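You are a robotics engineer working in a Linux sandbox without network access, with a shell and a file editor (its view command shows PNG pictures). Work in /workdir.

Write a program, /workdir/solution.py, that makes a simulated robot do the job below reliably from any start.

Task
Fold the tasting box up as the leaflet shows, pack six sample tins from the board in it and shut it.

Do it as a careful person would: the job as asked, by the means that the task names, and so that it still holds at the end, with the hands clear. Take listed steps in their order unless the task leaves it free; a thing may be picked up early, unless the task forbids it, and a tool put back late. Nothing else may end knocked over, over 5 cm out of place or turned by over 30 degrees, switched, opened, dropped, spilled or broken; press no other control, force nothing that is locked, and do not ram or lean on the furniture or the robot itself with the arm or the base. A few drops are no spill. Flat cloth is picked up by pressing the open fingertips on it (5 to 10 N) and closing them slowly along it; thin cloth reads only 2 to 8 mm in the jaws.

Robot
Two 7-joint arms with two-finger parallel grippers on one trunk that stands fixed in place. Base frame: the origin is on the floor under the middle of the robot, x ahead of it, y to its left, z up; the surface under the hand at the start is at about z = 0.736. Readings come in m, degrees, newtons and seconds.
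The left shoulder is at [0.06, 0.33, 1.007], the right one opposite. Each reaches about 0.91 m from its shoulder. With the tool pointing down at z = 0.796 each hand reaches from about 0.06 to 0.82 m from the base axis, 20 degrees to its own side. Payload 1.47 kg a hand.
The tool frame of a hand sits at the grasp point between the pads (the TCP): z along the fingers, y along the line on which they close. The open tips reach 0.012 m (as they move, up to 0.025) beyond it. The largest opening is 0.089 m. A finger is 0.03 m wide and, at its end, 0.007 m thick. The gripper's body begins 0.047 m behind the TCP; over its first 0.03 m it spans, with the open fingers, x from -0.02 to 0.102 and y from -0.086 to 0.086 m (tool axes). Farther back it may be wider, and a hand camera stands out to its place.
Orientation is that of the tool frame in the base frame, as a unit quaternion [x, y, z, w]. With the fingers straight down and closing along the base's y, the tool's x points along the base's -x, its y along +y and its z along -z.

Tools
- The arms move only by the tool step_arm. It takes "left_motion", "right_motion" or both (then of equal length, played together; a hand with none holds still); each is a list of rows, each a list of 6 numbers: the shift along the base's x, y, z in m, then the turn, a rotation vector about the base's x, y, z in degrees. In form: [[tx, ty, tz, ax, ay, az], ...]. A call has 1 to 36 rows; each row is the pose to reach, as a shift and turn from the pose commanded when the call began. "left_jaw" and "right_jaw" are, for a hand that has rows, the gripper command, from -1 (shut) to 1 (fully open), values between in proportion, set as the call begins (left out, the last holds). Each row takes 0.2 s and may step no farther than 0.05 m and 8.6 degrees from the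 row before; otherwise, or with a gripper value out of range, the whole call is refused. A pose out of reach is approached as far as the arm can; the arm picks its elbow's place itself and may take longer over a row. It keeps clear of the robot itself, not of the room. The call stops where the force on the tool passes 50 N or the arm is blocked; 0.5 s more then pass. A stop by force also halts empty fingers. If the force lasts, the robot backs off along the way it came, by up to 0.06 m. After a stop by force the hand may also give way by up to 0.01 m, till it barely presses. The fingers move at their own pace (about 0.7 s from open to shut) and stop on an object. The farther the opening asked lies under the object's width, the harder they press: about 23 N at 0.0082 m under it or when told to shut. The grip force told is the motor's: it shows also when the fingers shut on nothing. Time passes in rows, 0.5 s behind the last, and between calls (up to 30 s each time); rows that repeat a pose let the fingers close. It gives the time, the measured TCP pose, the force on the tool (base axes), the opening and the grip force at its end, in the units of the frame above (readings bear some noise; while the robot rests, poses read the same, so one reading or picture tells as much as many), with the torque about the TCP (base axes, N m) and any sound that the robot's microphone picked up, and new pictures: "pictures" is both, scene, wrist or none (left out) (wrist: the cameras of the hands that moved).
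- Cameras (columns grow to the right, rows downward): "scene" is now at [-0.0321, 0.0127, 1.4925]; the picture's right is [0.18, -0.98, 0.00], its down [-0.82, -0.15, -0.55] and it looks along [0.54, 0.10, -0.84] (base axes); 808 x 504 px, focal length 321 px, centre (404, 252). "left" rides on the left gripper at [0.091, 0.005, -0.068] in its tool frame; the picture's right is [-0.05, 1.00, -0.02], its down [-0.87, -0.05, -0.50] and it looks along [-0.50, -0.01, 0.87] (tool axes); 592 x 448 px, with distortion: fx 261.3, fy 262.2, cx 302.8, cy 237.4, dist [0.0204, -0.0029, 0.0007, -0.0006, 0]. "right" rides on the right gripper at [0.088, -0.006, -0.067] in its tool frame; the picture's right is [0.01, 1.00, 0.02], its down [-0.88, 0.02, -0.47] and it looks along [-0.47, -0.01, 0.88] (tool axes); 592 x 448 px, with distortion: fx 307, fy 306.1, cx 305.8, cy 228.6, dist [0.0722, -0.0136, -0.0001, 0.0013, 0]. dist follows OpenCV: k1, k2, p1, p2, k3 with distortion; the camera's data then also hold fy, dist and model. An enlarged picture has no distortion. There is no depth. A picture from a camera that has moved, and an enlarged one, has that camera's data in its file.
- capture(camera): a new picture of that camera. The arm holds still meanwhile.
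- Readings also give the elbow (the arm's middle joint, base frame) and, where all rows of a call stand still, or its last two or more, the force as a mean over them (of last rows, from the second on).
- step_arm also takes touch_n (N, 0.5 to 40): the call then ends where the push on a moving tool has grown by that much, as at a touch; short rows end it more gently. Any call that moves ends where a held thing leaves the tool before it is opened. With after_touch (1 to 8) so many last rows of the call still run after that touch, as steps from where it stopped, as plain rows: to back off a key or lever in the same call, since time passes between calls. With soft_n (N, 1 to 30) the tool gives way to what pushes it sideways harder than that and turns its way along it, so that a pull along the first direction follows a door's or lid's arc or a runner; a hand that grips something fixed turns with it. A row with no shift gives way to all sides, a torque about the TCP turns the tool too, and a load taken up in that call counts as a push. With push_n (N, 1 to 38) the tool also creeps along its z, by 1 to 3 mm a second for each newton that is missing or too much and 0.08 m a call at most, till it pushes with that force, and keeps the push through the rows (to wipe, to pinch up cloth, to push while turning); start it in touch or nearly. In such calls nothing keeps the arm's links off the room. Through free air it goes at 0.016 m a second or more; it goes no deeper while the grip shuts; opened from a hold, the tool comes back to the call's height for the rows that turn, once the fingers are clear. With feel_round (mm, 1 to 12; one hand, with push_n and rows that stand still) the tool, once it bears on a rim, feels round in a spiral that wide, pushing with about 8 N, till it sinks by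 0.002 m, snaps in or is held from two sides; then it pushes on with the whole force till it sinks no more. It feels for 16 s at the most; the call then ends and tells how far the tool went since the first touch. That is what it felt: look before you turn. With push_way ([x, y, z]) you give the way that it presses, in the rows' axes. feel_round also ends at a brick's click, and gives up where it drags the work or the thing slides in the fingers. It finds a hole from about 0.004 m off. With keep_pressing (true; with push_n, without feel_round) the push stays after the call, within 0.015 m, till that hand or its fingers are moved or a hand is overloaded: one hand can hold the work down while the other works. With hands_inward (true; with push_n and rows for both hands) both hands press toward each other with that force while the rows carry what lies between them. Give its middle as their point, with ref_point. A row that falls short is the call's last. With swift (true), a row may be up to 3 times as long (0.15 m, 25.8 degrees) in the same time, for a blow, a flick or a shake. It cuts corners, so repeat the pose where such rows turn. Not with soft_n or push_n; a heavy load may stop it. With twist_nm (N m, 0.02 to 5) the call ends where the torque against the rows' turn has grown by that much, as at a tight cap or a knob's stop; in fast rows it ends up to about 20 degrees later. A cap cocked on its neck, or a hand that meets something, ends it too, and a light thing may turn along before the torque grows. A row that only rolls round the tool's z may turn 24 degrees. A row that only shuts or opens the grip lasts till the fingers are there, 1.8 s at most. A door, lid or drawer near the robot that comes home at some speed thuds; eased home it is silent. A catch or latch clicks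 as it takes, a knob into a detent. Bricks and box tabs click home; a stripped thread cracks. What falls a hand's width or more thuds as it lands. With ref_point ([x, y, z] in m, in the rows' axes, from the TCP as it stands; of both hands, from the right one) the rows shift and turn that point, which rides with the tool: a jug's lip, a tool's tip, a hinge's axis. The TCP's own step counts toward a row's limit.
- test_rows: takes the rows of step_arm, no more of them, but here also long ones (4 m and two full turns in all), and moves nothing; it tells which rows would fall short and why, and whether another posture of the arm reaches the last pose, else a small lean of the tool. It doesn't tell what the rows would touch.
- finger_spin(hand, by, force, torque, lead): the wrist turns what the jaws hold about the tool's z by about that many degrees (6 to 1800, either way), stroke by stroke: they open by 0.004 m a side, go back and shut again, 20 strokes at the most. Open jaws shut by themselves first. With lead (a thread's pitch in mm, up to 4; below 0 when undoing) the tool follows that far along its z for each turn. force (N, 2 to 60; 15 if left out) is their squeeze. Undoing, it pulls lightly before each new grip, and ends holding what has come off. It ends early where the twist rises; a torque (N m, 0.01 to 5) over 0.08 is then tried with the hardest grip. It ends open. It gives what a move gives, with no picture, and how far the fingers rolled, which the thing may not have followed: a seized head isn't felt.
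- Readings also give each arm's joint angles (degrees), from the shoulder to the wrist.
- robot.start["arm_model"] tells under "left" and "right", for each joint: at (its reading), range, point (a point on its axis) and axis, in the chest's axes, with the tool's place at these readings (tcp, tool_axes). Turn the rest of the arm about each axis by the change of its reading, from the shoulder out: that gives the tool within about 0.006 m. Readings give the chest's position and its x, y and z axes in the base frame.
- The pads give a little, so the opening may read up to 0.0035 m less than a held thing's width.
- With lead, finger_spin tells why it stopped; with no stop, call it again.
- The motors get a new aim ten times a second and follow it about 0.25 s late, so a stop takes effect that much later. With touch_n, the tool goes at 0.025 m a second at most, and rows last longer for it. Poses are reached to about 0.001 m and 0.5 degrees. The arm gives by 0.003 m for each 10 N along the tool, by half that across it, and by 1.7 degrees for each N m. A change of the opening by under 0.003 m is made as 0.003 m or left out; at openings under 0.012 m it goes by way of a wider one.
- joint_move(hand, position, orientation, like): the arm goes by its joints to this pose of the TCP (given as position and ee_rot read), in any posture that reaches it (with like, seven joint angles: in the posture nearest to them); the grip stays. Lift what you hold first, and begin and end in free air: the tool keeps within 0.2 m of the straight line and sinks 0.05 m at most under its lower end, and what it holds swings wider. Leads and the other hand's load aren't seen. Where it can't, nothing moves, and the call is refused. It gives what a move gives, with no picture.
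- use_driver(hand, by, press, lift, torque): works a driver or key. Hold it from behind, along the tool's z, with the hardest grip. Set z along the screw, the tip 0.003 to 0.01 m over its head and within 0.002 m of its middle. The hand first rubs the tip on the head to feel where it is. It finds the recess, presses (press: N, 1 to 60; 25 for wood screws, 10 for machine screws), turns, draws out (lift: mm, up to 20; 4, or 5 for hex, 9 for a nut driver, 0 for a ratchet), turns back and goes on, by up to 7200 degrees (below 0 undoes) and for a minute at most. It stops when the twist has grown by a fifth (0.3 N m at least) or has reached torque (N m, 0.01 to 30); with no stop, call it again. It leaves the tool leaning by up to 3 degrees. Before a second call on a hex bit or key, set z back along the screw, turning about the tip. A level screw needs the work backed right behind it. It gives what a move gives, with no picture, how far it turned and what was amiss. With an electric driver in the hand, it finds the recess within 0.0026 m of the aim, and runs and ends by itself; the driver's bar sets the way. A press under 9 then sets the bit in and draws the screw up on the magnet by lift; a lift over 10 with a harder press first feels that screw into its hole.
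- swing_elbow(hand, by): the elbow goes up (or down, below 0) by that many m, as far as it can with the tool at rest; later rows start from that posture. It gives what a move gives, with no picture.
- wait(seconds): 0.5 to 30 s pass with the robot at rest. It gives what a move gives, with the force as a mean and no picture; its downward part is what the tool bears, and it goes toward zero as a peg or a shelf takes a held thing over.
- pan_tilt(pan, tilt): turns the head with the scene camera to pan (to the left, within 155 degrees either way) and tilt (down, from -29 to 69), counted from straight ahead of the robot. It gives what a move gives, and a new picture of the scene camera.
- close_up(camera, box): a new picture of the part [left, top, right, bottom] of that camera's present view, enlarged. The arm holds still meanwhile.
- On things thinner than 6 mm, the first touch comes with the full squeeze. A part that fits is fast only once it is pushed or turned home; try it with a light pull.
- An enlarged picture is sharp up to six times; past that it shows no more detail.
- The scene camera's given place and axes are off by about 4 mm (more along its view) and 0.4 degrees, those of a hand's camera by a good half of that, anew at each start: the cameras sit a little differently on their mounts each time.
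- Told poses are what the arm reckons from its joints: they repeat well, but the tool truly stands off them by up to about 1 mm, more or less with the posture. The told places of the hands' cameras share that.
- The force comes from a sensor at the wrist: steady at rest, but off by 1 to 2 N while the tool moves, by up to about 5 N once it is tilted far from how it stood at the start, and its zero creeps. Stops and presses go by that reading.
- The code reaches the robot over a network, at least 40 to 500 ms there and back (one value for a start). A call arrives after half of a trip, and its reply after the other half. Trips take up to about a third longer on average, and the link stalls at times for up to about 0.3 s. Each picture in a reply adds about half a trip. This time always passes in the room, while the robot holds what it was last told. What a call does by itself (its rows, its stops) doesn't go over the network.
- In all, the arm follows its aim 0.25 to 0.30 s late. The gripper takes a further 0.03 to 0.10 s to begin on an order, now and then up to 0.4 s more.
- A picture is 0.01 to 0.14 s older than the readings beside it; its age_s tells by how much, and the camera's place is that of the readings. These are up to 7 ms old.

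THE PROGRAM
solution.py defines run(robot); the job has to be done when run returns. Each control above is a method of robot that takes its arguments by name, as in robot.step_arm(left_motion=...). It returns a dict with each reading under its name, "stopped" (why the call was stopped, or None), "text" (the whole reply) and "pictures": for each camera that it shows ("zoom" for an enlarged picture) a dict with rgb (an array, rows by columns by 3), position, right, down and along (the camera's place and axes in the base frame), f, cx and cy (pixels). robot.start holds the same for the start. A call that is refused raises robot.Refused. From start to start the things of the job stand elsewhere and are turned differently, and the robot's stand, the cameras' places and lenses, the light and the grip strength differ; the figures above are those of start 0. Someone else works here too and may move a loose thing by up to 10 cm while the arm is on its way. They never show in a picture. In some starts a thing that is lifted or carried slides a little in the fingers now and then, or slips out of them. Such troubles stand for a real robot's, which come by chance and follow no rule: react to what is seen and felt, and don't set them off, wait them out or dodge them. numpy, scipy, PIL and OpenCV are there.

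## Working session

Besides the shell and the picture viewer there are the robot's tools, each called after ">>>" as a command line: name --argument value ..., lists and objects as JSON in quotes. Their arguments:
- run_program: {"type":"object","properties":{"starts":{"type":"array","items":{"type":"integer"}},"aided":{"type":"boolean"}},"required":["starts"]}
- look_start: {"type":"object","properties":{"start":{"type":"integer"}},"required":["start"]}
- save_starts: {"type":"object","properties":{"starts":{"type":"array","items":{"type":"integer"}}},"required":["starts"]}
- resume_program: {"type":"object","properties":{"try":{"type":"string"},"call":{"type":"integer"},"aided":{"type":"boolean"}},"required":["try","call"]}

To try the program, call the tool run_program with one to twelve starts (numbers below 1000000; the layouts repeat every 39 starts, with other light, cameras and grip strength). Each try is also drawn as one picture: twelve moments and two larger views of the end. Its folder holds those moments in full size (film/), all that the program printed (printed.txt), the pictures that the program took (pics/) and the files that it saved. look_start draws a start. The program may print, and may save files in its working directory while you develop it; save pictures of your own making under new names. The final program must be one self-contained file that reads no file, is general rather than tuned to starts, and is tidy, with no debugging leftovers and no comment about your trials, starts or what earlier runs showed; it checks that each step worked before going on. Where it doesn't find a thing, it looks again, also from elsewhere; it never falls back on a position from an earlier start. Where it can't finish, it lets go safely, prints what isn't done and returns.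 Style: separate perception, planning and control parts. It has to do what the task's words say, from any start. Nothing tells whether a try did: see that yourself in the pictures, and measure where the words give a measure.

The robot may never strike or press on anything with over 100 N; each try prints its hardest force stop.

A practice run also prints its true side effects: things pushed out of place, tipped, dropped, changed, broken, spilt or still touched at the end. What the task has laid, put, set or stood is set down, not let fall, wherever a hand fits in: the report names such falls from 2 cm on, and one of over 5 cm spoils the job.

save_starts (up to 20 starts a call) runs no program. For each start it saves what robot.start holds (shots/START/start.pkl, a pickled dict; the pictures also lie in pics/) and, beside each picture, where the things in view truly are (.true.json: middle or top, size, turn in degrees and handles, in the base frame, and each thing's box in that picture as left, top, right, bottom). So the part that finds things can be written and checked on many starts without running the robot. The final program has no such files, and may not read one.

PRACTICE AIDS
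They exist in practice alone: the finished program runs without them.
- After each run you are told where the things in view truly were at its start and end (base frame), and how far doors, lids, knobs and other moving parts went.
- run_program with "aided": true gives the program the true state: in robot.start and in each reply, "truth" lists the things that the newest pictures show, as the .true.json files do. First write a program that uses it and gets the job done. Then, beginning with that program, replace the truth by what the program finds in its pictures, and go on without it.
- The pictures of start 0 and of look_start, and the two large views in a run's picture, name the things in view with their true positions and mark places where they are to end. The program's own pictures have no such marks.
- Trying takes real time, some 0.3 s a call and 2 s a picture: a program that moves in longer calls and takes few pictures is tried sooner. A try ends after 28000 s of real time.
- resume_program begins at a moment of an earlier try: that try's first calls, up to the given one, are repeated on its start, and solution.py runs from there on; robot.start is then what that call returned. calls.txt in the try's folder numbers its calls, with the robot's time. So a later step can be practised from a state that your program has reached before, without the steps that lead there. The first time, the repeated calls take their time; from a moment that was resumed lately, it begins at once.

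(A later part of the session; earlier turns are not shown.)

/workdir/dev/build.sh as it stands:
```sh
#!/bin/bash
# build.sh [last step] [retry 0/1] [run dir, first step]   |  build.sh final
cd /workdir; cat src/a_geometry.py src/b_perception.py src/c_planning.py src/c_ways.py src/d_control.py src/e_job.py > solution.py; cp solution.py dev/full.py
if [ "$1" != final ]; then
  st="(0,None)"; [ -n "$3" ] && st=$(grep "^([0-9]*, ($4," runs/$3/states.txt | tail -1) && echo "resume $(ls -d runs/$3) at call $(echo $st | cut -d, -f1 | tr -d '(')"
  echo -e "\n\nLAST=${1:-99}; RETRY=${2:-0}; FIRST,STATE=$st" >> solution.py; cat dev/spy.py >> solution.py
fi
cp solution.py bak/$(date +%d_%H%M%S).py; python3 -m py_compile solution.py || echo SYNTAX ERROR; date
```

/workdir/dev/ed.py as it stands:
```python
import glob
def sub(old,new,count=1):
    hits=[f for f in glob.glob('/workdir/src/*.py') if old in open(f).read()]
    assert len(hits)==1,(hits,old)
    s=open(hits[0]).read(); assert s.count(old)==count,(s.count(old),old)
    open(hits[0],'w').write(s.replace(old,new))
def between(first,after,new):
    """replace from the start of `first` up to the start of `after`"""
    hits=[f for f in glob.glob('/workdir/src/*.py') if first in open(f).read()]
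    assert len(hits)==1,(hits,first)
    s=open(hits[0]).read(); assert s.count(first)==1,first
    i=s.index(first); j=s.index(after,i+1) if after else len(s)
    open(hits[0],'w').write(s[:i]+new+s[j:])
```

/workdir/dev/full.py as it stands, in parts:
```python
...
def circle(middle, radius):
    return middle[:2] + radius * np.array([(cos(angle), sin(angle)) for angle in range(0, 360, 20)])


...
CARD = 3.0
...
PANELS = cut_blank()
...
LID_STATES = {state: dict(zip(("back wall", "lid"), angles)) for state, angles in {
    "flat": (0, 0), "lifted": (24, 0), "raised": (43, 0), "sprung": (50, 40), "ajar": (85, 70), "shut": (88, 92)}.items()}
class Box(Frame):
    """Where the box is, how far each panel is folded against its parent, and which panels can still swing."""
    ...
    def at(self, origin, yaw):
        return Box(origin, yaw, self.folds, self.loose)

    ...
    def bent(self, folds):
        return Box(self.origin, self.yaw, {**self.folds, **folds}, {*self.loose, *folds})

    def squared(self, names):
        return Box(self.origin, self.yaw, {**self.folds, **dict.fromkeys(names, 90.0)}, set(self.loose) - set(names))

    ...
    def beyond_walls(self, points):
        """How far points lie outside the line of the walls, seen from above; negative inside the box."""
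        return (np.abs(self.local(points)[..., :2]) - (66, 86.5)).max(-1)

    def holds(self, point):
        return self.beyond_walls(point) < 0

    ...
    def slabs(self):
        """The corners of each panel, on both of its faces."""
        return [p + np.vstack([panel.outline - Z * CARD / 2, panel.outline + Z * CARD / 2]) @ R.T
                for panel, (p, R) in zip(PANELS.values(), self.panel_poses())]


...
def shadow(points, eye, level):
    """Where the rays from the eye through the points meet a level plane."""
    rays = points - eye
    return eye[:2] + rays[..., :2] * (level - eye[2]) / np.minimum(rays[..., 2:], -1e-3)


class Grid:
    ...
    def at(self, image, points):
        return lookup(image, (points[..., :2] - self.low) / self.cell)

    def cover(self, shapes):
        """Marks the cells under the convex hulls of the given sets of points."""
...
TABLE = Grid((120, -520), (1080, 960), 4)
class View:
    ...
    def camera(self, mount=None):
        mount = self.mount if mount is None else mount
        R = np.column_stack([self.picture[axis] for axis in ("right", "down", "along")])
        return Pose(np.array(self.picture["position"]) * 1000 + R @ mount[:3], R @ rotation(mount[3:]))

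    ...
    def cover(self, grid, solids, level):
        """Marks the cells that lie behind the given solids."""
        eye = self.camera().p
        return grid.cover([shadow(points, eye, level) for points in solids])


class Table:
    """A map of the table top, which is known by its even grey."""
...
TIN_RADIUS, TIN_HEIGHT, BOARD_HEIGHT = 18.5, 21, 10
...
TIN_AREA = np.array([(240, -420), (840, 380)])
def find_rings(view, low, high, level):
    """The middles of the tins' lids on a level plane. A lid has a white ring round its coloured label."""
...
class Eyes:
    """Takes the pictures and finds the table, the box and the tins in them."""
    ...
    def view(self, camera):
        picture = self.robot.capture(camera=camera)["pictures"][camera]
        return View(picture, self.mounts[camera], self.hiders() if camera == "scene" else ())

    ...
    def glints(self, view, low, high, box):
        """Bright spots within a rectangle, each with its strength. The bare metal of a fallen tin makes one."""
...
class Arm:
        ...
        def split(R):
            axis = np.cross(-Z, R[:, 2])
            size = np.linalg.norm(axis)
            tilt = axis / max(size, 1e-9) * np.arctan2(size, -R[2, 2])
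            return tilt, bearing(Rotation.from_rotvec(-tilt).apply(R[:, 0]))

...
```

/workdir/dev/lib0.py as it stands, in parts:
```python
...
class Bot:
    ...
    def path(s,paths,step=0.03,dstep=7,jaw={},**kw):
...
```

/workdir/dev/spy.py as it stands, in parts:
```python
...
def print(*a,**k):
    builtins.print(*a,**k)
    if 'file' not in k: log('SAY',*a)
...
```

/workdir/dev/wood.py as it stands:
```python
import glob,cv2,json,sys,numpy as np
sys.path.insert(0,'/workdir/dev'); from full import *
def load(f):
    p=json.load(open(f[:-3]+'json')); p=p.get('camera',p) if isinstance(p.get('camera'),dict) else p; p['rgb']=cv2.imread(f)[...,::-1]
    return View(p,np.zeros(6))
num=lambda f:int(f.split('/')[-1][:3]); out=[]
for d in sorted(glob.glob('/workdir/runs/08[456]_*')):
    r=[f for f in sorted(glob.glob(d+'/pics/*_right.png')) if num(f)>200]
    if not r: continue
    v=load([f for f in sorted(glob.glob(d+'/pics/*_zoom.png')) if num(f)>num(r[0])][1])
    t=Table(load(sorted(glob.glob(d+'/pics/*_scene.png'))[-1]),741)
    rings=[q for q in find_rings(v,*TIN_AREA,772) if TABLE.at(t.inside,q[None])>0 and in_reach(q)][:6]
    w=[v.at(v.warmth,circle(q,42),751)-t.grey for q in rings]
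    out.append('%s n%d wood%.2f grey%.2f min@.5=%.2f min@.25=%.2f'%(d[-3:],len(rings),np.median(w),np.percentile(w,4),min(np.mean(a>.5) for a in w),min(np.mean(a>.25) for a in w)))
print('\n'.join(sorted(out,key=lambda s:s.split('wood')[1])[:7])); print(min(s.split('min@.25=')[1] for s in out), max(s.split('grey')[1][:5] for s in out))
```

```bash
cd /workdir && python3 - <<'E'
import sys; sys.path.insert(0,'/workdir/dev')
from ed import *
between("    def tins(self, view, low, high, box):","    def glints(",'''    def tins(self, view, low, high, box):
        """The middles of the tins that stand upright within a rectangle: in the box, on the board's wood or on the table."""
        board = box.level + BOARD_HEIGHT
        wood = view.at(view.warmth, TABLE.points, board) > self.table.grey + 0.25
        wood &= view.cover(TABLE, box.slabs(), board) == 0
        level, tins = board + TIN_HEIGHT, []
        for ring in find_rings(view, low, high, level):
            on_table, in_box, on_board = (
                np.append(shadow(np.append(ring, level), view.camera().p, ground + TIN_HEIGHT), ground + TIN_HEIGHT / 2)
                for ground in (box.level, box.level + CARD, board))
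            on_wood = TABLE.at(wood, circle(on_board, 42)).mean() > 0.22
            if TABLE.at(self.table.inside, ring[None]) > 0 and abs(box.beyond_walls(in_box)) > 13:
                tins.append(in_box if box.holds(in_box) else on_board if on_wood else on_table)
        return tins

''')
E
dev/build.sh final
python3 - <<'E'
import sys; sys.argv=['x']; src=open('/workdir/dev/wood.py').read().split("for d in sorted")[0]; exec(src)
for d,o in (('086_start129',(484,126,742.5)),('086_start132',(483,130,739.5))):
    d='/workdir/runs/'+d
    r=[f for f in sorted(glob.glob(d+'/pics/*_right.png')) if num(f)>200]
    v=load([f for f in sorted(glob.glob(d+'/pics/*_zoom.png')) if num(f)>num(r[0])][1])
    e=Eyes(None,None); e.table=Table(load(sorted(glob.glob(d+'/pics/*_scene.png'))[-1]),o[2])
    b=Box(o,86).squared([n for n in PANELS if n not in('floor','back wall','lid') and 'tab' not in n]).bent(LID_STATES['raised'])
    print([t.round().tolist() for t in e.tins(v,*TIN_AREA,b)])
E
```

```text
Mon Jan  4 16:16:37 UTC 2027
[[417.0, -82.0, 763.0], [441.0, -170.0, 763.0], [556.0, -84.0, 763.0], [509.0, -174.0, 763.0], [592.0, -130.0, 763.0], [495.0, -87.0, 763.0]]
[[500.0, -115.0, 760.0], [408.0, -163.0, 760.0], [467.0, -183.0, 760.0], [440.0, -83.0, 760.0], [554.0, -94.0, 760.0], [546.0, -159.0, 760.0]]
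```

>>> run_program --starts '[129,139,140,141,142,144,145,146,147,149,151]'

```text
start 129: the program ran to its end; ended at 827 s after 402 calls; force stops 0; side effects: none; picture: runs/091_start129/film.png
truly, at the start (base frame, m): tasting box middle [0.536, 0.142, 0.744], turned 18.0 degrees; sample tin middle [0.498, -0.084, 0.762], turned -177.0 degrees; tasting box inside top [0.535, 0.144, 0.745], turned 18.0 degrees; sample tin middle [0.559, -0.081, 0.762], turned 153.0 degrees; sample tin middle [0.511, -0.171, 0.762], turned 170.0 degrees; sample tin middle [0.595, -0.128, 0.762], turned -71.0 degrees; sample tin middle [0.443, -0.167, 0.762], turned 57.0 degrees; sample tin middle [0.419, -0.079, 0.762], turned 17.0 degrees; tasting box left side middle [0.43, 0.108, 0.744], turned to -0.0 degrees (shut 90.0, open 0.0); tasting box left back ear middle [0.402, 0.196, 0.744], turned to 0.0 degrees (shut 90.0, open 0.0); tasting box back wall middle [0.507, 0.231, 0.744], turned to 0.0 degrees (shut 90.0, open 0.0); tasting box left front ear middle [0.459, 0.018, 0.744], turned to -0.0 degrees (shut 90.0, open 0.0); tasting box left lid wing middle [0.384, 0.287, 0.744], turned to 0.0 degrees (shut 90.0, open 0.0); tasting box front wall middle [0.564, 0.053, 0.744], turned to -0.0 degrees (shut 90.0, open 0.0); tasting box lid middle [0.48, 0.314, 0.744], turned to -0.0 degrees (shut 90.0, open 0.0); board middle [0.508, -0.115, 0.747], turned -90.0 degrees
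truly, at the end (base frame, m): tasting box middle [0.483, 0.13, 0.744], turned -4.0 degrees; sample tin middle [0.537, 0.157, 0.756], turned 133.0 degrees; tasting box inside top [0.483, 0.132, 0.745], turned -4.0 degrees; sample tin middle [0.433, 0.164, 0.756], turned -176.0 degrees; sample tin middle [0.486, 0.16, 0.756], turned 18.0 degrees; sample tin middle [0.532, 0.103, 0.756], turned -71.0 degrees; sample tin middle [0.43, 0.11, 0.756], turned 171.0 degrees; sample tin middle [0.482, 0.107, 0.756], turned 59.0 degrees; burr spring middle [0.506, -0.389, 0.748], turned -66.0 degrees; ring burr middle [0.493, -0.484, 0.751], turned -130.0 degrees; cone burr middle [0.598, -0.517, 0.757], turned -58.0 degrees; napkin middle [0.444, 0.702, 0.761], its own corners [[0.444, 0.7, 0.743], [0.491, 0.621, 0.758], [0.513, 0.684, 0.743], [0.358, 0.811, 0.773]], 25% lying open; copper hopper middle [0.767, -0.446, 0.761], turned -59.0 degrees; board middle [0.508, -0.115, 0.747], turned -90.0 degrees; tasting box back wall middle [0.488, 0.2, 0.768], turned to 87.3 degrees (shut 90.0, open 0.0); tasting box right back ear middle [0.547, 0.192, 0.768], turned to 89.4 degrees (shut 90.0, open 0.0)
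truly, parts that move: tasting box left side turns from 90 (shut) to 0 (open) degrees: -0 at the start, -0 to 159.8 on the way, 89.9 at the end; tasting box left back ear turns from 90 (shut) to 0 (open) degrees: 0 at the start, -74.7 to 90 on the way, 89.4 at the end; tasting box back wall turns from 90 (shut) to 0 (open) degrees: 0 at the start, -0.1 to 90.5 on the way, 87.3 at the end; tasting box left front ear turns from 90 (shut) to 0 (open) degrees: -0 at the start, -74.8 to 92.2 on the way, 89.6 at the end; tasting box left lid wing turns from 90 (shut) to 0 (open) degrees: 0 at the start, 0 to 158.8 on the way, 92.4 at the end; tasting box front wall turns from 90 (shut) to 0 (open) degrees: -0 at the start, -0 to 90.6 on the way, 89.4 at the end; tasting box lid turns from 90 (shut) to 0 (open) degrees: -0 at the start, -0.2 to 92.5 on the way, 92.4 at the end; tasting box lid flap turns from 90 (shut) to 0 (open) degrees: 0 at the start, 0 to 140.6 on the way, 87.2 at the end
The box is folded, packed and shut.

start 139: the program ran to its end; ended at 801 s after 426 calls; force stops 0; side effects: none; picture: runs/091_start139/film.png
truly, at the start (base frame, m): tasting box middle [0.419, 0.236, 0.745], turned -94.0 degrees; sample tin middle [0.389, 0.051, 0.764], turned -117.0 degrees; tasting box inside top [0.421, 0.236, 0.746], turned -94.0 degrees; sample tin middle [0.537, 0.011, 0.764], turned 153.0 degrees; sample tin middle [0.355, -0.047, 0.764], turned -120.0 degrees; sample tin middle [0.505, -0.092, 0.764], turned -77.0 degrees; sample tin middle [0.406, -0.047, 0.764], turned 88.0 degrees; sample tin middle [0.429, 0.012, 0.764], turned -89.0 degrees; board middle [0.441, -0.017, 0.749], turned -107.0 degrees; tasting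 box left side middle [0.427, 0.346, 0.745], turned to 0.0 degrees (shut 90.0, open 0.0); tasting box front wall middle [0.326, 0.242, 0.745], turned to -0.0 degrees (shut 90.0, open 0.0); tasting box back wall middle [0.512, 0.229, 0.745], turned to -0.0 degrees (shut 90.0, open 0.0); tasting box wall top middle [0.299, 0.244, 0.745], turned to -0.0 degrees (shut 90.0, open 0.0); burr spring middle [0.549, -0.327, 0.749], turned -26.0 degrees; tasting box right back ear middle [0.504, 0.119, 0.745], turned to 0.0 degrees (shut 90.0, open 0.0); tasting box left front ear middle [0.333, 0.353, 0.745], turned to -0.0 degrees (shut 90.0, open 0.0)
truly, at the end (base frame, m): tasting box middle [0.405, 0.201, 0.745], turned -14.0 degrees; sample tin middle [0.46, 0.218, 0.756], turned -126.0 degrees; tasting box inside top [0.405, 0.203, 0.746], turned -14.0 degrees; sample tin middle [0.36, 0.244, 0.756], turned 144.0 degrees; sample tin middle [0.412, 0.23, 0.756], turned -81.0 degrees; sample tin middle [0.448, 0.166, 0.756], turned 50.0 degrees; sample tin middle [0.349, 0.19, 0.756], turned -128.0 degrees; sample tin middle [0.399, 0.178, 0.756], turned -86.0 degrees; burr spring middle [0.549, -0.327, 0.749], turned -26.0 degrees; cone burr middle [0.639, -0.423, 0.757], turned -117.0 degrees; ring burr middle [0.504, -0.428, 0.752], turned -102.0 degrees; copper hopper middle [0.704, -0.375, 0.762], turned -69.0 degrees; box leaflet middle [0.799, 0.391, 0.876], turned -81.0 degrees; tasting box right back ear middle [0.478, 0.251, 0.769], turned to 89.4 degrees (shut 90.0, open 0.0); tasting box back wall middle [0.422, 0.27, 0.769], turned to 87.3 degrees (shut 90.0, open 0.0); tasting box left back ear middle [0.363, 0.28, 0.769], turned to 89.4 degrees (shut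 90.0, open 0.0)
truly, parts that move: tasting box left side turns from 90 (shut) to 0 (open) degrees: 0 at the start, 0 to 159.6 on the way, 89.6 at the end; tasting box front wall turns from 90 (shut) to 0 (open) degrees: -0 at the start, -0 to 90.7 on the way, 89.4 at the end; tasting box back wall turns from 90 (shut) to 0 (open) degrees: -0 at the start, -0.1 to 90.5 on the way, 87.3 at the end; tasting box wall top turns from 90 (shut) to 0 (open) degrees: -0 at the start, -0.1 to 97.3 on the way, 91.2 at the end; tasting box right back ear turns from 90 (shut) to 0 (open) degrees: 0 at the start, -75.5 to 90 on the way, 89.4 at the end; tasting box left front ear turns from 90 (shut) to 0 (open) degrees: -0 at the start, -74.1 to 92.7 on the way, 89.6 at the end; tasting box left back ear turns from 90 (shut) to 0 (open) degrees: 0 at the start, -74 to 90 on the way, 89.4 at the end; tasting box right side turns from 90 (shut) to 0 (open) degrees: 0 at the start, 0 to 160 on the way, 89.8 at the end
The box is folded, packed and shut.

start 140: the program ran to its end; ended at 776 s after 399 calls; force stops 0; side effects: none; picture: runs/091_start140/film.png
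truly, at the start (base frame, m): tasting box middle [0.451, 0.254, 0.74], turned 1.0 degrees; sample tin middle [0.402, -0.063, 0.759], turned -119.0 degrees; tasting box inside top [0.451, 0.256, 0.742], turned 1.0 degrees; sample tin middle [0.526, -0.088, 0.759], turned -20.0 degrees; sample tin middle [0.583, -0.087, 0.759], turned -86.0 degrees; sample tin middle [0.555, -0.017, 0.759], turned 68.0 degrees; sample tin middle [0.491, -0.046, 0.759], turned -94.0 degrees; sample tin middle [0.439, -0.138, 0.759], turned -2.0 degrees; board middle [0.509, -0.077, 0.744], turned -78.0 degrees; tasting box front wall middle [0.452, 0.161, 0.74], turned to -0.0 degrees (shut 90.0, open 0.0); tasting box wall top middle [0.453, 0.133, 0.74], turned to -0.0 degrees (shut 90.0, open 0.0); tasting box inner wall middle [0.453, 0.107, 0.74], turned to 0.0 degrees (shut 90.0, open 0.0); tasting box left front ear middle [0.342, 0.158, 0.74], turned to -0.0 degrees (shut 90.0, open 0.0); tasting box left side middle [0.341, 0.253, 0.74], turned to 0.0 degrees (shut 90.0, open 0.0); tasting box right front ear middle [0.563, 0.16, 0.74], turned to -0.0 degrees (shut 90.0, open 0.0); tasting box right side middle [0.562, 0.255, 0.74], turned to 0.0 degrees (shut 90.0, open 0.0)
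truly, at the end (base frame, m): tasting box middle [0.476, 0.123, 0.74], turned 12.0 degrees; sample tin middle [0.52, 0.161, 0.752], turned 66.0 degrees; tasting box inside top [0.476, 0.124, 0.742], turned 12.0 degrees; sample tin middle [0.42, 0.138, 0.752], turned -102.0 degrees; sample tin middle [0.471, 0.152, 0.752], turned -77.0 degrees; sample tin middle [0.532, 0.108, 0.752], turned -33.0 degrees; sample tin middle [0.431, 0.089, 0.752], turned -68.0 degrees; sample tin middle [0.482, 0.099, 0.752], turned 15.0 degrees; burr spring middle [0.602, -0.361, 0.745], turned -44.0 degrees; cone burr middle [0.637, -0.399, 0.753], turned -46.0 degrees; ring burr middle [0.506, -0.484, 0.748], turned -64.0 degrees; copper hopper middle [0.732, -0.333, 0.756], turned -61.0 degrees; napkin middle [0.318, 0.733, 0.758], its own corners [[0.319, 0.731, 0.739], [0.375, 0.659, 0.754], [0.389, 0.723, 0.739], [0.22, 0.83, 0.77]], 25% lying open; tasting box right back ear middle [0.52, 0.2, 0.764], turned to 89.4 degrees (shut 90.0, open 0.0); board middle [0.509, -0.077, 0.744], turned -78.0 degrees; box leaflet middle [0.8, 0.245, 0.871], turned -71.0 degrees
truly, parts that move: tasting box front wall turns from 90 (shut) to 0 (open) degrees: -0 at the start, -0 to 90.6 on the way, 89.4 at the end; tasting box wall top turns from 90 (shut) to 0 (open) degrees: -0 at the start, -0.1 to 97.9 on the way, 88.8 at the end; tasting box inner wall turns from 90 (shut) to 0 (open) degrees: 0 at the start, 0 to 109.5 on the way, 90.4 at the end; tasting box left front ear turns from 90 (shut) to 0 (open) degrees: -0 at the start, -75.3 to 93.6 on the way, 89.6 at the end; tasting box left side turns from 90 (shut) to 0 (open) degrees: 0 at the start, 0 to 159.9 on the way, 89.7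 at the end; tasting box right front ear turns from 90 (shut) to 0 (open) degrees: -0 at the start, -75.5 to 93.6 on the way, 89.6 at the end; tasting box right side turns from 90 (shut) to 0 (open) degrees: 0 at the start, 0 to 160 on the way, 89.6 at the end; tasting box right lid wing turns from 90 (shut) to 0 (open) degrees: 0 at the start, 0 to 157.9 on the way, 92.1 at the end
The box is folded, packed and shut.

start 141: the program ran to its end; ended at 730 s after 407 calls; force stops 0; side effects: none; picture: runs/091_start141/film.png
truly, at the start (base frame, m): tasting box middle [0.557, 0.282, 0.732], turned -47.0 degrees; sample tin middle [0.585, -0.049, 0.751], turned 173.0 degrees; tasting box inside top [0.558, 0.284, 0.734], turned -47.0 degrees; sample tin middle [0.501, -0.094, 0.751], turned 104.0 degrees; sample tin middle [0.634, -0.088, 0.751], turned 51.0 degrees; sample tin middle [0.64, -0.03, 0.751], turned 169.0 degrees; sample tin middle [0.508, -0.017, 0.751], turned 115.0 degrees; sample tin middle [0.561, -0.111, 0.751], turned 155.0 degrees; burr spring middle [0.657, -0.312, 0.737], turned -55.0 degrees; tasting box inner wall middle [0.449, 0.182, 0.732], turned to 0.0 degrees (shut 90.0, open 0.0); tasting box wall top middle [0.469, 0.2, 0.732], turned to -0.0 degrees (shut 90.0, open 0.0); tasting box front wall middle [0.489, 0.219, 0.732], turned to -0.0 degrees (shut 90.0, open 0.0); board middle [0.584, -0.064, 0.736], turned -88.0 degrees; tasting box right front ear middle [0.563, 0.137, 0.732], turned to -0.0 degrees (shut 90.0, open 0.0); tasting box left front ear middle [0.412, 0.299, 0.732], turned to -0.0 degrees (shut 90.0, open 0.0); cone burr middle [0.711, -0.373, 0.744], turned -102.0 degrees
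truly, at the end (base frame, m): tasting box middle [0.47, 0.137, 0.732], turned -4.0 degrees; sample tin middle [0.525, 0.163, 0.744], turned 116.0 degrees; tasting box inside top [0.47, 0.138, 0.734], turned -4.0 degrees; ring burr middle [0.642, -0.455, 0.739], turned -68.0 degrees; burr spring middle [0.657, -0.312, 0.737], turned -55.0 degrees; cone burr middle [0.711, -0.373, 0.744], turned -102.0 degrees; copper hopper middle [0.804, -0.336, 0.747], turned -110.0 degrees; napkin middle [0.458, 0.77, 0.75], its own corners [[0.458, 0.767, 0.731], [0.51, 0.692, 0.746], [0.527, 0.756, 0.731], [0.365, 0.872, 0.761]], 25% lying open; tasting box back wall middle [0.475, 0.207, 0.756], turned to 87.5 degrees (shut 90.0, open 0.0); tasting box right back ear middle [0.534, 0.199, 0.756], turned to 89.4 degrees (shut 90.0, open 0.0); board middle [0.584, -0.064, 0.736], turned -88.0 degrees; tasting box left back ear middle [0.415, 0.206, 0.756], turned to 89.4 degrees (shut 90.0, open 0.0)
truly, parts that move: tasting box inner wall turns from 90 (shut) to 0 (open) degrees: 0 at the start, 0 to 109.5 on the way, 87.3 at the end; tasting box wall top turns from 90 (shut) to 0 (open) degrees: -0 at the start, -0 to 97.4 on the way, 91.8 at the end; tasting box front wall turns from 90 (shut) to 0 (open) degrees: -0 at the start, -0 to 90.7 on the way, 89.4 at the end; tasting box right front ear turns from 90 (shut) to 0 (open) degrees: -0 at the start, -75.7 to 94.4 on the way, 89.6 at the end; tasting box left front ear turns from 90 (shut) to 0 (open) degrees: -0 at the start, -74.7 to 91.8 on the way, 89.6 at the end; tasting box left lid wing turns from 90 (shut) to 0 (open) degrees: 0 at the start, 0 to 159.1 on the way, 92.1 at the end; tasting box left back ear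 turns from 90 (shut) to 0 (open) degrees: 0 at the start, -74.7 to 90 on the way, 89.4 at the end; tasting box left side turns from 90 (shut) to 0 (open) degrees: 0 at the start, 0 to 159.7 on the way, 89.5 at the end
The box is folded, packed and shut.

start 142: the program ran to its end; ended at 689 s after 409 calls; force stops 0; side effects: none; picture: runs/091_start142/film.png
truly, at the start (base frame, m): tasting box middle [0.448, 0.067, 0.733], turned -103.0 degrees; sample tin middle [0.345, -0.206, 0.752], turned 45.0 degrees; tasting box inside top [0.45, 0.067, 0.735], turned -103.0 degrees; sample tin middle [0.49, -0.159, 0.752], turned -70.0 degrees; sample tin middle [0.387, -0.155, 0.752], turned 94.0 degrees; sample tin middle [0.437, -0.229, 0.752], turned -102.0 degrees; sample tin middle [0.534, -0.192, 0.752], turned 169.0 degrees; sample tin middle [0.519, -0.261, 0.752], turned -180.0 degrees; tasting box back wall middle [0.539, 0.047, 0.733], turned to -0.0 degrees (shut 90.0, open 0.0); tasting box front wall middle [0.357, 0.088, 0.733], turned to -0.0 degrees (shut 90.0, open 0.0); tasting box left side middle [0.472, 0.175, 0.733], turned to 0.0 degrees (shut 90.0, open 0.0); tasting box right side middle [0.424, -0.041, 0.733], turned to 0.0 degrees (shut 90.0, open 0.0); tasting box wall top middle [0.33, 0.094, 0.733], turned to -0.0 degrees (shut 90.0, open 0.0); tasting box left back ear middle [0.563, 0.155, 0.733], turned to 0.0 degrees (shut 90.0, open 0.0); tasting box left front ear middle [0.38, 0.196, 0.733], turned to -0.0 degrees (shut 90.0, open 0.0); tasting box right back ear middle [0.515, -0.061, 0.733], turned to 0.0 degrees (shut 90.0, open 0.0)
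truly, at the end (base frame, m): tasting box middle [0.497, 0.129, 0.733], turned -16.0 degrees; sample tin middle [0.554, 0.142, 0.746], turned -82.0 degrees; tasting box inside top [0.498, 0.13, 0.735], turned -16.0 degrees; sample tin middle [0.456, 0.172, 0.746], turned 158.0 degrees; sample tin middle [0.504, 0.158, 0.746], turned 123.0 degrees; sample tin middle [0.539, 0.092, 0.746], turned -114.0 degrees; sample tin middle [0.439, 0.121, 0.746], turned 33.0 degrees; sample tin middle [0.489, 0.106, 0.746], turned 169.0 degrees; napkin middle [0.477, 0.584, 0.751], its own corners [[0.477, 0.581, 0.733], [0.518, 0.5, 0.747], [0.544, 0.561, 0.733], [0.399, 0.698, 0.763]], 25% lying open; burr spring middle [0.505, -0.522, 0.738], turned -114.0 degrees; copper hopper middle [0.651, -0.572, 0.749], turned -58.0 degrees; board middle [0.458, -0.207, 0.737], turned -110.0 degrees; cone burr middle [0.571, -0.615, 0.747], turned -113.0 degrees; tasting box left back ear middle [0.458, 0.209, 0.758], turned to 89.4 degrees (shut 90.0, open 0.0); ring burr middle [0.464, -0.667, 0.741], turned -79.0 degrees; tasting box back wall middle [0.517, 0.196, 0.758], turned to 87.3 degrees (shut 90.0, open 0.0)
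truly, parts that move: tasting box back wall turns from 90 (shut) to 0 (open) degrees: -0 at the start, -0.1 to 90.5 on the way, 87.3 at the end; tasting box front wall turns from 90 (shut) to 0 (open) degrees: -0 at the start, -0 to 90.6 on the way, 89.4 at the end; tasting box left side turns from 90 (shut) to 0 (open) degrees: 0 at the start, 0 to 159.5 on the way, 89.6 at the end; tasting box right side turns from 90 (shut) to 0 (open) degrees: 0 at the start, 0 to 159.7 on the way, 89.6 at the end; tasting box wall top turns from 90 (shut) to 0 (open) degrees: -0 at the start, -0.1 to 98.5 on the way, 92.3 at the end; tasting box left back ear turns from 90 (shut) to 0 (open) degrees: 0 at the start, -73.9 to 90 on the way, 89.4 at the end; tasting box left front ear turns from 90 (shut) to 0 (open) degrees: -0 at the start, -74 to 93.4 on the way, 89.6 at the end; tasting box right back ear turns from 90 (shut) to 0 (open) degrees: 0 at the start, -74.5 to 90 on the way, 89.4 at the end
The box is folded, packed and shut.

start 144: the program ran to its end; ended at 797 s after 420 calls; force stops 0; side effects: none; picture: runs/091_start144/film.png
truly, at the start (base frame, m): tasting box middle [0.548, 0.193, 0.747], turned -80.0 degrees; sample tin middle [0.494, -0.159, 0.767], turned -12.0 degrees; tasting box inside top [0.55, 0.194, 0.749], turned -80.0 degrees; sample tin middle [0.568, -0.129, 0.767], turned -95.0 degrees; sample tin middle [0.634, -0.195, 0.767], turned 126.0 degrees; sample tin middle [0.582, -0.197, 0.767], turned -167.0 degrees; sample tin middle [0.484, -0.081, 0.767], turned 179.0 degrees; sample tin middle [0.637, -0.135, 0.767], turned 92.0 degrees; tasting box inner wall middle [0.403, 0.167, 0.747], turned to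 0.0 degrees (shut 90.0, open 0.0); tasting box wall top middle [0.429, 0.172, 0.747], turned to -0.0 degrees (shut 90.0, open 0.0); tasting box right front ear middle [0.474, 0.068, 0.747], turned to -0.0 degrees (shut 90.0, open 0.0); board middle [0.576, -0.144, 0.751], turned -97.0 degrees; tasting box front wall middle [0.456, 0.177, 0.747], turned to -0.0 degrees (shut 90.0, open 0.0); tasting box right side middle [0.568, 0.084, 0.747], turned to 0.0 degrees (shut 90.0, open 0.0); tasting box left front ear middle [0.435, 0.285, 0.747], turned to -0.0 degrees (shut 90.0, open 0.0); burr spring middle [0.605, -0.438, 0.752], turned -133.0 degrees
truly, at the end (base frame, m): tasting box middle [0.508, 0.105, 0.747], turned -4.0 degrees; sample tin middle [0.562, 0.13, 0.759], turned 180.0 degrees; tasting box inside top [0.508, 0.107, 0.749], turned -4.0 degrees; sample tin middle [0.458, 0.14, 0.759], turned 104.0 degrees; sample tin middle [0.51, 0.135, 0.759], turned -94.0 degrees; sample tin middle [0.558, 0.077, 0.759], turned -11.0 degrees; sample tin middle [0.455, 0.085, 0.759], turned 96.0 degrees; sample tin middle [0.507, 0.079, 0.759], turned -165.0 degrees; burr spring middle [0.605, -0.438, 0.752], turned -133.0 degrees; cone burr middle [0.668, -0.473, 0.76], turned -128.0 degrees; napkin middle [0.566, 0.698, 0.765], its own corners [[0.565, 0.696, 0.746], [0.606, 0.614, 0.761], [0.632, 0.675, 0.746], [0.489, 0.813, 0.777]], 25% lying open; ring burr middle [0.546, -0.543, 0.755], turned -43.0 degrees; copper hopper middle [0.794, -0.484, 0.764], turned -127.0 degrees; board middle [0.576, -0.144, 0.751], turned -97.0 degrees; tasting box back wall middle [0.514, 0.175, 0.772], turned to 87.3 degrees (shut 90.0, open 0.0); tasting box left back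 ear middle [0.454, 0.175, 0.772], turned to 89.4 degrees (shut 90.0, open 0.0)
truly, parts that move: tasting box inner wall turns from 90 (shut) to 0 (open) degrees: 0 at the start, 0 to 109.6 on the way, 88.3 at the end; tasting box wall top turns from 90 (shut) to 0 (open) degrees: -0 at the start, -0.1 to 98 on the way, 90.9 at the end; tasting box right front ear turns from 90 (shut) to 0 (open) degrees: -0 at the start, -75.1 to 92.7 on the way, 89.6 at the end; tasting box front wall turns from 90 (shut) to 0 (open) degrees: -0 at the start, -0 to 90.6 on the way, 89.4 at the end; tasting box right side turns from 90 (shut) to 0 (open) degrees: 0 at the start, 0 to 159.8 on the way, 89.7 at the end; tasting box left front ear turns from 90 (shut) to 0 (open) degrees: -0 at the start, -74.7 to 90.4 on the way, 89.6 at the end; tasting box left back ear turns from 90 (shut) to 0 (open) degrees: 0 at the start, -74.7 to 90 on the way, 89.4 at the end; tasting box left side turns from 90 (shut) to 0 (open) degrees: 0 at the start, 0 to 159.8 on the way, 89.5 at the end
The box is folded, packed and shut.

start 145: the program ran to its end; ended at 689 s after 389 calls; force stops 0; side effects: none; picture: runs/091_start145/film.png
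truly, at the start (base frame, m): tasting box middle [0.521, 0.101, 0.732], turned -41.0 degrees; sample tin middle [0.341, -0.124, 0.751], turned 88.0 degrees; tasting box inside top [0.522, 0.102, 0.733], turned -41.0 degrees; sample tin middle [0.398, -0.247, 0.751], turned -153.0 degrees; sample tin middle [0.439, -0.143, 0.751], turned 164.0 degrees; sample tin middle [0.329, -0.245, 0.751], turned -39.0 degrees; sample tin middle [0.465, -0.26, 0.751], turned -85.0 degrees; sample tin middle [0.492, -0.197, 0.751], turned -5.0 degrees; board middle [0.416, -0.201, 0.735], turned -105.0 degrees; burr spring middle [0.472, -0.524, 0.737], turned -122.0 degrees; tasting box left front ear middle [0.375, 0.102, 0.732], turned to -0.0 degrees (shut 90.0, open 0.0); tasting box wall top middle [0.441, 0.01, 0.732], turned to -0.0 degrees (shut 90.0, open 0.0); tasting box inner wall middle [0.423, -0.01, 0.732], turned to 0.0 degrees (shut 90.0, open 0.0); tasting box front wall middle [0.459, 0.03, 0.732], turned to -0.0 degrees (shut 90.0, open 0.0); tasting box left side middle [0.437, 0.174, 0.732], turned to 0.0 degrees (shut 90.0, open 0.0); ring burr middle [0.439, -0.576, 0.739], turned -82.0 degrees
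truly, at the end (base frame, m): tasting box middle [0.496, 0.118, 0.732], turned -15.0 degrees; tasting box inside top [0.497, 0.12, 0.733], turned -15.0 degrees; napkin middle [0.495, 0.632, 0.75], its own corners [[0.495, 0.63, 0.731], [0.535, 0.547, 0.746], [0.562, 0.608, 0.731], [0.419, 0.747, 0.761]], 25% lying open; cone burr middle [0.544, -0.559, 0.745], turned -86.0 degrees; burr spring middle [0.472, -0.524, 0.737], turned -122.0 degrees; copper hopper middle [0.702, -0.554, 0.748], turned -41.0 degrees; ring burr middle [0.439, -0.576, 0.739], turned -82.0 degrees; board middle [0.416, -0.201, 0.735], turned -105.0 degrees; tasting box left back ear middle [0.455, 0.197, 0.756], turned to 89.4 degrees (shut 90.0, open 0.0); tasting box back wall middle [0.514, 0.186, 0.756], turned to 87.3 degrees (shut 90.0, open 0.0)
truly, parts that move: tasting box left front ear turns from 90 (shut) to 0 (open) degrees: -0 at the start, -73.8 to 92.5 on the way, 89.6 at the end; tasting box wall top turns from 90 (shut) to 0 (open) degrees: -0 at the start, -0.2 to 98 on the way, 92.4 at the end; tasting box inner wall turns from 90 (shut) to 0 (open) degrees: 0 at the start, 0 to 109.3 on the way, 86.8 at the end; tasting box front wall turns from 90 (shut) to 0 (open) degrees: -0 at the start, -0 to 90.6 on the way, 89.4 at the end; tasting box left side turns from 90 (shut) to 0 (open) degrees: 0 at the start, 0 to 159.6 on the way, 89.6 at the end; tasting box left lid wing turns from 90 (shut) to 0 (open) degrees: 0 at the start, 0 to 159.7 on the way, 91.5 at the end; tasting box right front ear turns from 90 (shut) to 0 (open) degrees: -0 at the start, -74.5 to 92.5 on the way, 89.6 at the end; tasting box lid flap turns from 90 (shut) to 0 (open) degrees: 0 at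 the start, 0 to 137.2 on the way, 87.2 at the end
The box is folded, packed and shut.

start 146: the program ran to its end; ended at 851 s after 421 calls; force stops 0; side effects: none; picture: runs/091_start146/film.png
truly, at the start (base frame, m): tasting box middle [0.537, 0.164, 0.733], turned -79.0 degrees; sample tin middle [0.568, -0.141, 0.753], turned 93.0 degrees; tasting box inside top [0.539, 0.165, 0.734], turned -79.0 degrees; sample tin middle [0.48, -0.092, 0.753], turned 76.0 degrees; sample tin middle [0.636, -0.165, 0.753], turned -103.0 degrees; sample tin middle [0.539, -0.096, 0.753], turned 97.0 degrees; sample tin middle [0.508, -0.157, 0.753], turned 106.0 degrees; sample tin middle [0.603, -0.056, 0.753], turned -172.0 degrees; board middle [0.563, -0.121, 0.736], turned -76.0 degrees; tasting box left front ear middle [0.422, 0.254, 0.733], turned to -0.0 degrees (shut 90.0, open 0.0); tasting box right front ear middle [0.466, 0.037, 0.733], turned to -0.0 degrees (shut 90.0, open 0.0); tasting box wall top middle [0.419, 0.14, 0.733], turned to -0.0 degrees (shut 90.0, open 0.0); tasting box front wall middle [0.446, 0.146, 0.733], turned to -0.0 degrees (shut 90.0, open 0.0); tasting box inner wall middle [0.392, 0.135, 0.733], turned to 0.0 degrees (shut 90.0, open 0.0); tasting box left side middle [0.515, 0.273, 0.733], turned to 0.0 degrees (shut 90.0, open 0.0); tasting box right side middle [0.559, 0.056, 0.733], turned to 0.0 degrees (shut 90.0, open 0.0)
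truly, at the end (base frame, m): tasting box middle [0.503, 0.115, 0.733], turned -3.0 degrees; sample tin middle [0.557, 0.142, 0.746], turned -170.0 degrees; tasting box inside top [0.503, 0.117, 0.734], turned -3.0 degrees; sample tin middle [0.456, 0.148, 0.746], turned 99.0 degrees; sample tin middle [0.506, 0.145, 0.746], turned 78.0 degrees; sample tin middle [0.554, 0.088, 0.746], turned 64.0 degrees; sample tin middle [0.45, 0.096, 0.746], turned -102.0 degrees; sample tin middle [0.501, 0.09, 0.746], turned 109.0 degrees; burr spring middle [0.559, -0.44, 0.738], turned -50.0 degrees; napkin middle [0.583, 0.66, 0.75], its own corners [[0.583, 0.658, 0.732], [0.619, 0.574, 0.746], [0.649, 0.633, 0.732], [0.513, 0.779, 0.762]], 25% lying open; cone burr middle [0.626, -0.55, 0.745], turned -115.0 degrees; ring burr middle [0.46, -0.534, 0.741], turned -108.0 degrees; copper hopper middle [0.735, -0.519, 0.75], turned -80.0 degrees; board middle [0.563, -0.121, 0.736], turned -76.0 degrees; tasting box back wall middle [0.507, 0.186, 0.757], turned to 87.3 degrees (shut 90.0, open 0.0); tasting box right back ear middle [0.567, 0.178, 0.757], turned to 89.4 degrees (shut 90.0, open 0.0)
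truly, parts that move: tasting box left front ear turns from 90 (shut) to 0 (open) degrees: -0 at the start, -74.4 to 93.8 on the way, 89.6 at the end; tasting box right front ear turns from 90 (shut) to 0 (open) degrees: -0 at the start, -74.9 to 93.8 on the way, 89.6 at the end; tasting box wall top turns from 90 (shut) to 0 (open) degrees: -0 at the start, -0.1 to 98.1 on the way, 90.9 at the end; tasting box front wall turns from 90 (shut) to 0 (open) degrees: -0 at the start, -0 to 90.6 on the way, 89.4 at the end; tasting box inner wall turns from 90 (shut) to 0 (open) degrees: 0 at the start, 0 to 108.9 on the way, 88.2 at the end; tasting box left side turns from 90 (shut) to 0 (open) degrees: 0 at the start, 0 to 159.7 on the way, 89.5 at the end; tasting box right side turns from 90 (shut) to 0 (open) degrees: 0 at the start, 0 to 159.8 on the way, 89.8 at the end; tasting box left back ear turns from 90 (shut) to 0 (open) degrees: 0 at the start, -74.3 to 90 on the way, 89.4 at the end
The box is folded, packed and shut.

start 147: the program ran to its end; ended at 623 s after 382 calls; force stops 0; side effects: none; picture: runs/091_start147/film.png
truly, at the start (base frame, m): tasting box middle [0.439, 0.137, 0.747], turned -21.0 degrees; sample tin middle [0.567, -0.163, 0.765], turned -22.0 degrees; tasting box inside top [0.44, 0.138, 0.748], turned -21.0 degrees; sample tin middle [0.652, -0.139, 0.765], turned -1.0 degrees; sample tin middle [0.489, -0.179, 0.765], turned 85.0 degrees; sample tin middle [0.559, -0.112, 0.765], turned -47.0 degrees; sample tin middle [0.608, -0.088, 0.765], turned 72.0 degrees; sample tin middle [0.445, -0.136, 0.765], turned 37.0 degrees; tasting box front wall middle [0.405, 0.05, 0.747], turned to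 -0.0 degrees (shut 90.0, open 0.0); tasting box right side middle [0.542, 0.097, 0.747], turned to 0.0 degrees (shut 90.0, open 0.0); tasting box wall top middle [0.396, 0.024, 0.747], turned to -0.0 degrees (shut 90.0, open 0.0); tasting box right front ear middle [0.508, 0.009, 0.747], turned to -0.0 degrees (shut 90.0, open 0.0); tasting box inner wall middle [0.386, -0.001, 0.747], turned to 0.0 degrees (shut 90.0, open 0.0); tasting box back wall middle [0.473, 0.224, 0.747], turned to -0.0 degrees (shut 90.0, open 0.0); tasting box left side middle [0.336, 0.177, 0.747], turned to 0.0 degrees (shut 90.0, open 0.0); tasting box right back ear middle [0.575, 0.184, 0.747], turned to 0.0 degrees (shut 90.0, open 0.0)
truly, at the end (base frame, m): tasting box middle [0.484, 0.129, 0.747], turned -3.0 degrees; tasting box inside top [0.484, 0.131, 0.748], turned -3.0 degrees; sample tin middle [0.485, 0.159, 0.758], turned -2.0 degrees; sample tin middle [0.532, 0.103, 0.758], turned 40.0 degrees; sample tin middle [0.481, 0.105, 0.758], turned 87.0 degrees; burr spring middle [0.595, -0.481, 0.751], turned -93.0 degrees; cone burr middle [0.677, -0.468, 0.759], turned -38.0 degrees; ring burr middle [0.597, -0.57, 0.754], turned -80.0 degrees; napkin middle [0.34, 0.653, 0.764], its own corners [[0.34, 0.651, 0.746], [0.4, 0.581, 0.76], [0.41, 0.647, 0.746], [0.237, 0.746, 0.776]], 25% lying open; copper hopper middle [0.778, -0.515, 0.764], turned -122.0 degrees; board middle [0.553, -0.15, 0.75], turned -76.0 degrees; tasting box back wall middle [0.488, 0.199, 0.771], turned to 87.4 degrees (shut 90.0, open 0.0); tasting box right back ear middle [0.547, 0.191, 0.771], turned to 89.4 degrees (shut 90.0, open 0.0); tasting box left back ear middle [0.428, 0.199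, 0.771], turned to 89.4 degrees (shut 90.0, open 0.0)
truly, parts that move: tasting box front wall turns from 90 (shut) to 0 (open) degrees: -0 at the start, -0 to 90.6 on the way, 89.4 at the end; tasting box right side turns from 90 (shut) to 0 (open) degrees: 0 at the start, 0 to 159.7 on the way, 89.9 at the end; tasting box wall top turns from 90 (shut) to 0 (open) degrees: -0 at the start, -0 to 98.1 on the way, 91.6 at the end; tasting box right front ear turns from 90 (shut) to 0 (open) degrees: -0 at the start, -74.6 to 91.5 on the way, 89.6 at the end; tasting box inner wall turns from 90 (shut) to 0 (open) degrees: 0 at the start, 0 to 109.7 on the way, 87.6 at the end; tasting box back wall turns from 90 (shut) to 0 (open) degrees: -0 at the start, -0.1 to 90.5 on the way, 87.4 at the end; tasting box left side turns from 90 (shut) to 0 (open) degrees: 0 at the start, 0 to 160.1 on the way, 89.6 at the end; tasting box right back ear turns from 90 (shut) to 0 (open) degrees: 0 at the start, -74.6 to 90 on the way, 89.4 at the end
The box is folded, packed and shut.

start 149: the program ran to its end; ended at 691 s after 420 calls; force stops 0; side effects: none; picture: runs/091_start149/film.png
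truly, at the start (base frame, m): tasting box middle [0.487, -0.03, 0.75], turned 6.0 degrees; sample tin middle [0.409, -0.339, 0.769], turned 42.0 degrees; tasting box inside top [0.487, -0.028, 0.751], turned 6.0 degrees; sample tin middle [0.382, -0.26, 0.769], turned 169.0 degrees; sample tin middle [0.558, -0.301, 0.769], turned -136.0 degrees; sample tin middle [0.464, -0.237, 0.769], turned 3.0 degrees; sample tin middle [0.474, -0.321, 0.769], turned -131.0 degrees; sample tin middle [0.513, -0.253, 0.769], turned -178.0 degrees; tasting box left side middle [0.377, -0.042, 0.75], turned to 0.0 degrees (shut 90.0, open 0.0); tasting box left back ear middle [0.367, 0.05, 0.75], turned to 0.0 degrees (shut 90.0, open 0.0); tasting box left front ear middle [0.388, -0.137, 0.75], turned to -0.0 degrees (shut 90.0, open 0.0); board middle [0.472, -0.301, 0.753], turned -76.0 degrees; tasting box back wall middle [0.477, 0.063, 0.75], turned to -0.0 degrees (shut 90.0, open 0.0); tasting box front wall middle [0.498, -0.123, 0.75], turned to -0.0 degrees (shut 90.0, open 0.0); tasting box wall top middle [0.501, -0.15, 0.75], turned to -0.0 degrees (shut 90.0, open 0.0); tasting box inner wall middle [0.504, -0.177, 0.75], turned to -0.0 degrees (shut 90.0, open 0.0)
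truly, at the end (base frame, m): tasting box middle [0.561, 0.027, 0.75], turned 6.0 degrees; tasting box inside top [0.561, 0.029, 0.751], turned 6.0 degrees; napkin middle [0.641, 0.498, 0.767], its own corners [[0.64, 0.496, 0.749], [0.665, 0.408, 0.763], [0.702, 0.463, 0.749], [0.586, 0.625, 0.779]], 25% lying open; board middle [0.472, -0.301, 0.753], turned -76.0 degrees; burr spring middle [0.455, -0.612, 0.754], turned -104.0 degrees; cone burr middle [0.494, -0.665, 0.763], turned -116.0 degrees; tasting box wall top middle [0.568, -0.039, 0.798], turned to 91.5 degrees (shut 90.0, open 0.0); tasting box front wall middle [0.569, -0.042, 0.774], turned to 89.4 degrees (shut 90.0, open 0.0); tasting box left front ear middle [0.511, -0.045, 0.774], turned to 89.6 degrees (shut 90.0, open 0.0); tasting box inner wall middle [0.568, -0.035, 0.774], turned to 87.6 degrees (shut 90.0, open 0.0); tasting box lid flap middle [0.567, -0.03, 0.778], turned to 86.8 degrees (shut 90.0, open 0.0); box leaflet middle [0.893, -0.156, 0.881], turned -99.0 degrees; tasting box right front ear middle [0.625, -0.032, 0.774], turned to 89.6 degrees (shut 90.0, open 0.0)
truly, parts that move: tasting box left side turns from 90 (shut) to 0 (open) degrees: 0 at the start, 0 to 159.8 on the way, 89.7 at the end; tasting box left back ear turns from 90 (shut) to 0 (open) degrees: 0 at the start, -74.6 to 90 on the way, 89.4 at the end; tasting box left front ear turns from 90 (shut) to 0 (open) degrees: -0 at the start, -74.6 to 91.3 on the way, 89.6 at the end; tasting box back wall turns from 90 (shut) to 0 (open) degrees: -0 at the start, -0.1 to 90.5 on the way, 87.4 at the end; tasting box front wall turns from 90 (shut) to 0 (open) degrees: -0 at the start, -0 to 90.6 on the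 way, 89.4 at the end; tasting box wall top turns from 90 (shut) to 0 (open) degrees: -0 at the start, -0.1 to 98.3 on the way, 91.5 at the end; tasting box inner wall turns from 90 (shut) to 0 (open) degrees: -0 at the start, -0 to 108.8 on the way, 87.6 at the end; tasting box lid flap turns from 90 (shut) to 0 (open) degrees: 0 at the start, 0 to 138.4 on the way, 86.8 at the end
The box is folded, packed and shut.

start 151: the program ran to its end; ended at 688 s after 419 calls; force stops 0; side effects: none; picture: runs/091_start151/film.png
truly, at the start (base frame, m): tasting box middle [0.61, 0.069, 0.736], turned 19.0 degrees; sample tin middle [0.46, -0.107, 0.754], turned -77.0 degrees; tasting box inside top [0.61, 0.071, 0.737], turned 19.0 degrees; sample tin middle [0.434, -0.201, 0.754], turned -23.0 degrees; sample tin middle [0.551, -0.124, 0.754], turned 165.0 degrees; sample tin middle [0.588, -0.264, 0.754], turned 69.0 degrees; sample tin middle [0.531, -0.213, 0.754], turned 84.0 degrees; sample tin middle [0.631, -0.155, 0.754], turned 27.0 degrees; tasting box left back ear middle [0.476, 0.121, 0.736], turned to 0.0 degrees (shut 90.0, open 0.0); tasting box left side middle [0.506, 0.033, 0.736], turned to 0.0 degrees (shut 90.0, open 0.0); tasting box left lid wing middle [0.456, 0.211, 0.736], turned to 0.0 degrees (shut 90.0, open 0.0); tasting box back wall middle [0.58, 0.157, 0.736], turned to -0.0 degrees (shut 90.0, open 0.0); tasting box lid middle [0.552, 0.241, 0.736], turned to 0.0 degrees (shut 90.0, open 0.0); tasting box left front ear middle [0.536, -0.056, 0.736], turned to -0.0 degrees (shut 90.0, open 0.0); tasting box front wall middle [0.64, -0.019, 0.736], turned to -0.0 degrees (shut 90.0, open 0.0); tasting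 box lid flap middle [0.525, 0.32, 0.736], turned to 0.0 degrees (shut 90.0, open 0.0)
truly, at the end (base frame, m): tasting box middle [0.533, 0.088, 0.736], turned -4.0 degrees; sample tin middle [0.587, 0.112, 0.747], turned -76.0 degrees; tasting box inside top [0.533, 0.089, 0.737], turned -4.0 degrees; sample tin middle [0.482, 0.122, 0.747], turned 166.0 degrees; sample tin middle [0.534, 0.119, 0.747], turned 27.0 degrees; sample tin middle [0.582, 0.06, 0.747], turned -22.0 degrees; sample tin middle [0.478, 0.069, 0.747], turned 85.0 degrees; sample tin middle [0.529, 0.064, 0.747], turned 69.0 degrees; napkin middle [0.588, 0.59, 0.753], its own corners [[0.588, 0.588, 0.735], [0.63, 0.506, 0.75], [0.655, 0.567, 0.735], [0.51, 0.704, 0.765]], 25% lying open; burr spring middle [0.566, -0.576, 0.741], turned -47.0 degrees; board middle [0.535, -0.188, 0.739], turned -107.0 degrees; cone burr middle [0.669, -0.604, 0.749], turned -122.0 degrees; ring burr middle [0.604, -0.65, 0.743], turned -107.0 degrees; copper hopper middle [0.787, -0.565, 0.753], turned -59.0 degrees
truly, parts that move: tasting box left back ear turns from 90 (shut) to 0 (open) degrees: 0 at the start, -74 to 90 on the way, 89.4 at the end; tasting box left side turns from 90 (shut) to 0 (open) degrees: 0 at the start, 0 to 159.7 on the way, 89.5 at the end; tasting box left lid wing turns from 90 (shut) to 0 (open) degrees: 0 at the start, 0 to 159.4 on the way, 90.9 at the end; tasting box back wall turns from 90 (shut) to 0 (open) degrees: -0 at the start, -0.1 to 90.5 on the way, 87.3 at the end; tasting box lid turns from 90 (shut) to 0 (open) degrees: 0 at the start, 0 to 92.6 on the way, 92.4 at the end; tasting box left front ear turns from 90 (shut) to 0 (open) degrees: -0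 at the start, -74 to 94.8 on the way, 89.6 at the end; tasting box front wall turns from 90 (shut) to 0 (open) degrees: -0 at the start, -0 to 90.7 on the way, 89.4 at the end; tasting box lid flap turns from 90 (shut) to 0 (open) degrees: 0 at the start, 0 to 137.2 on the way, 87.2 at the end
The box is folded, packed and shut.
```

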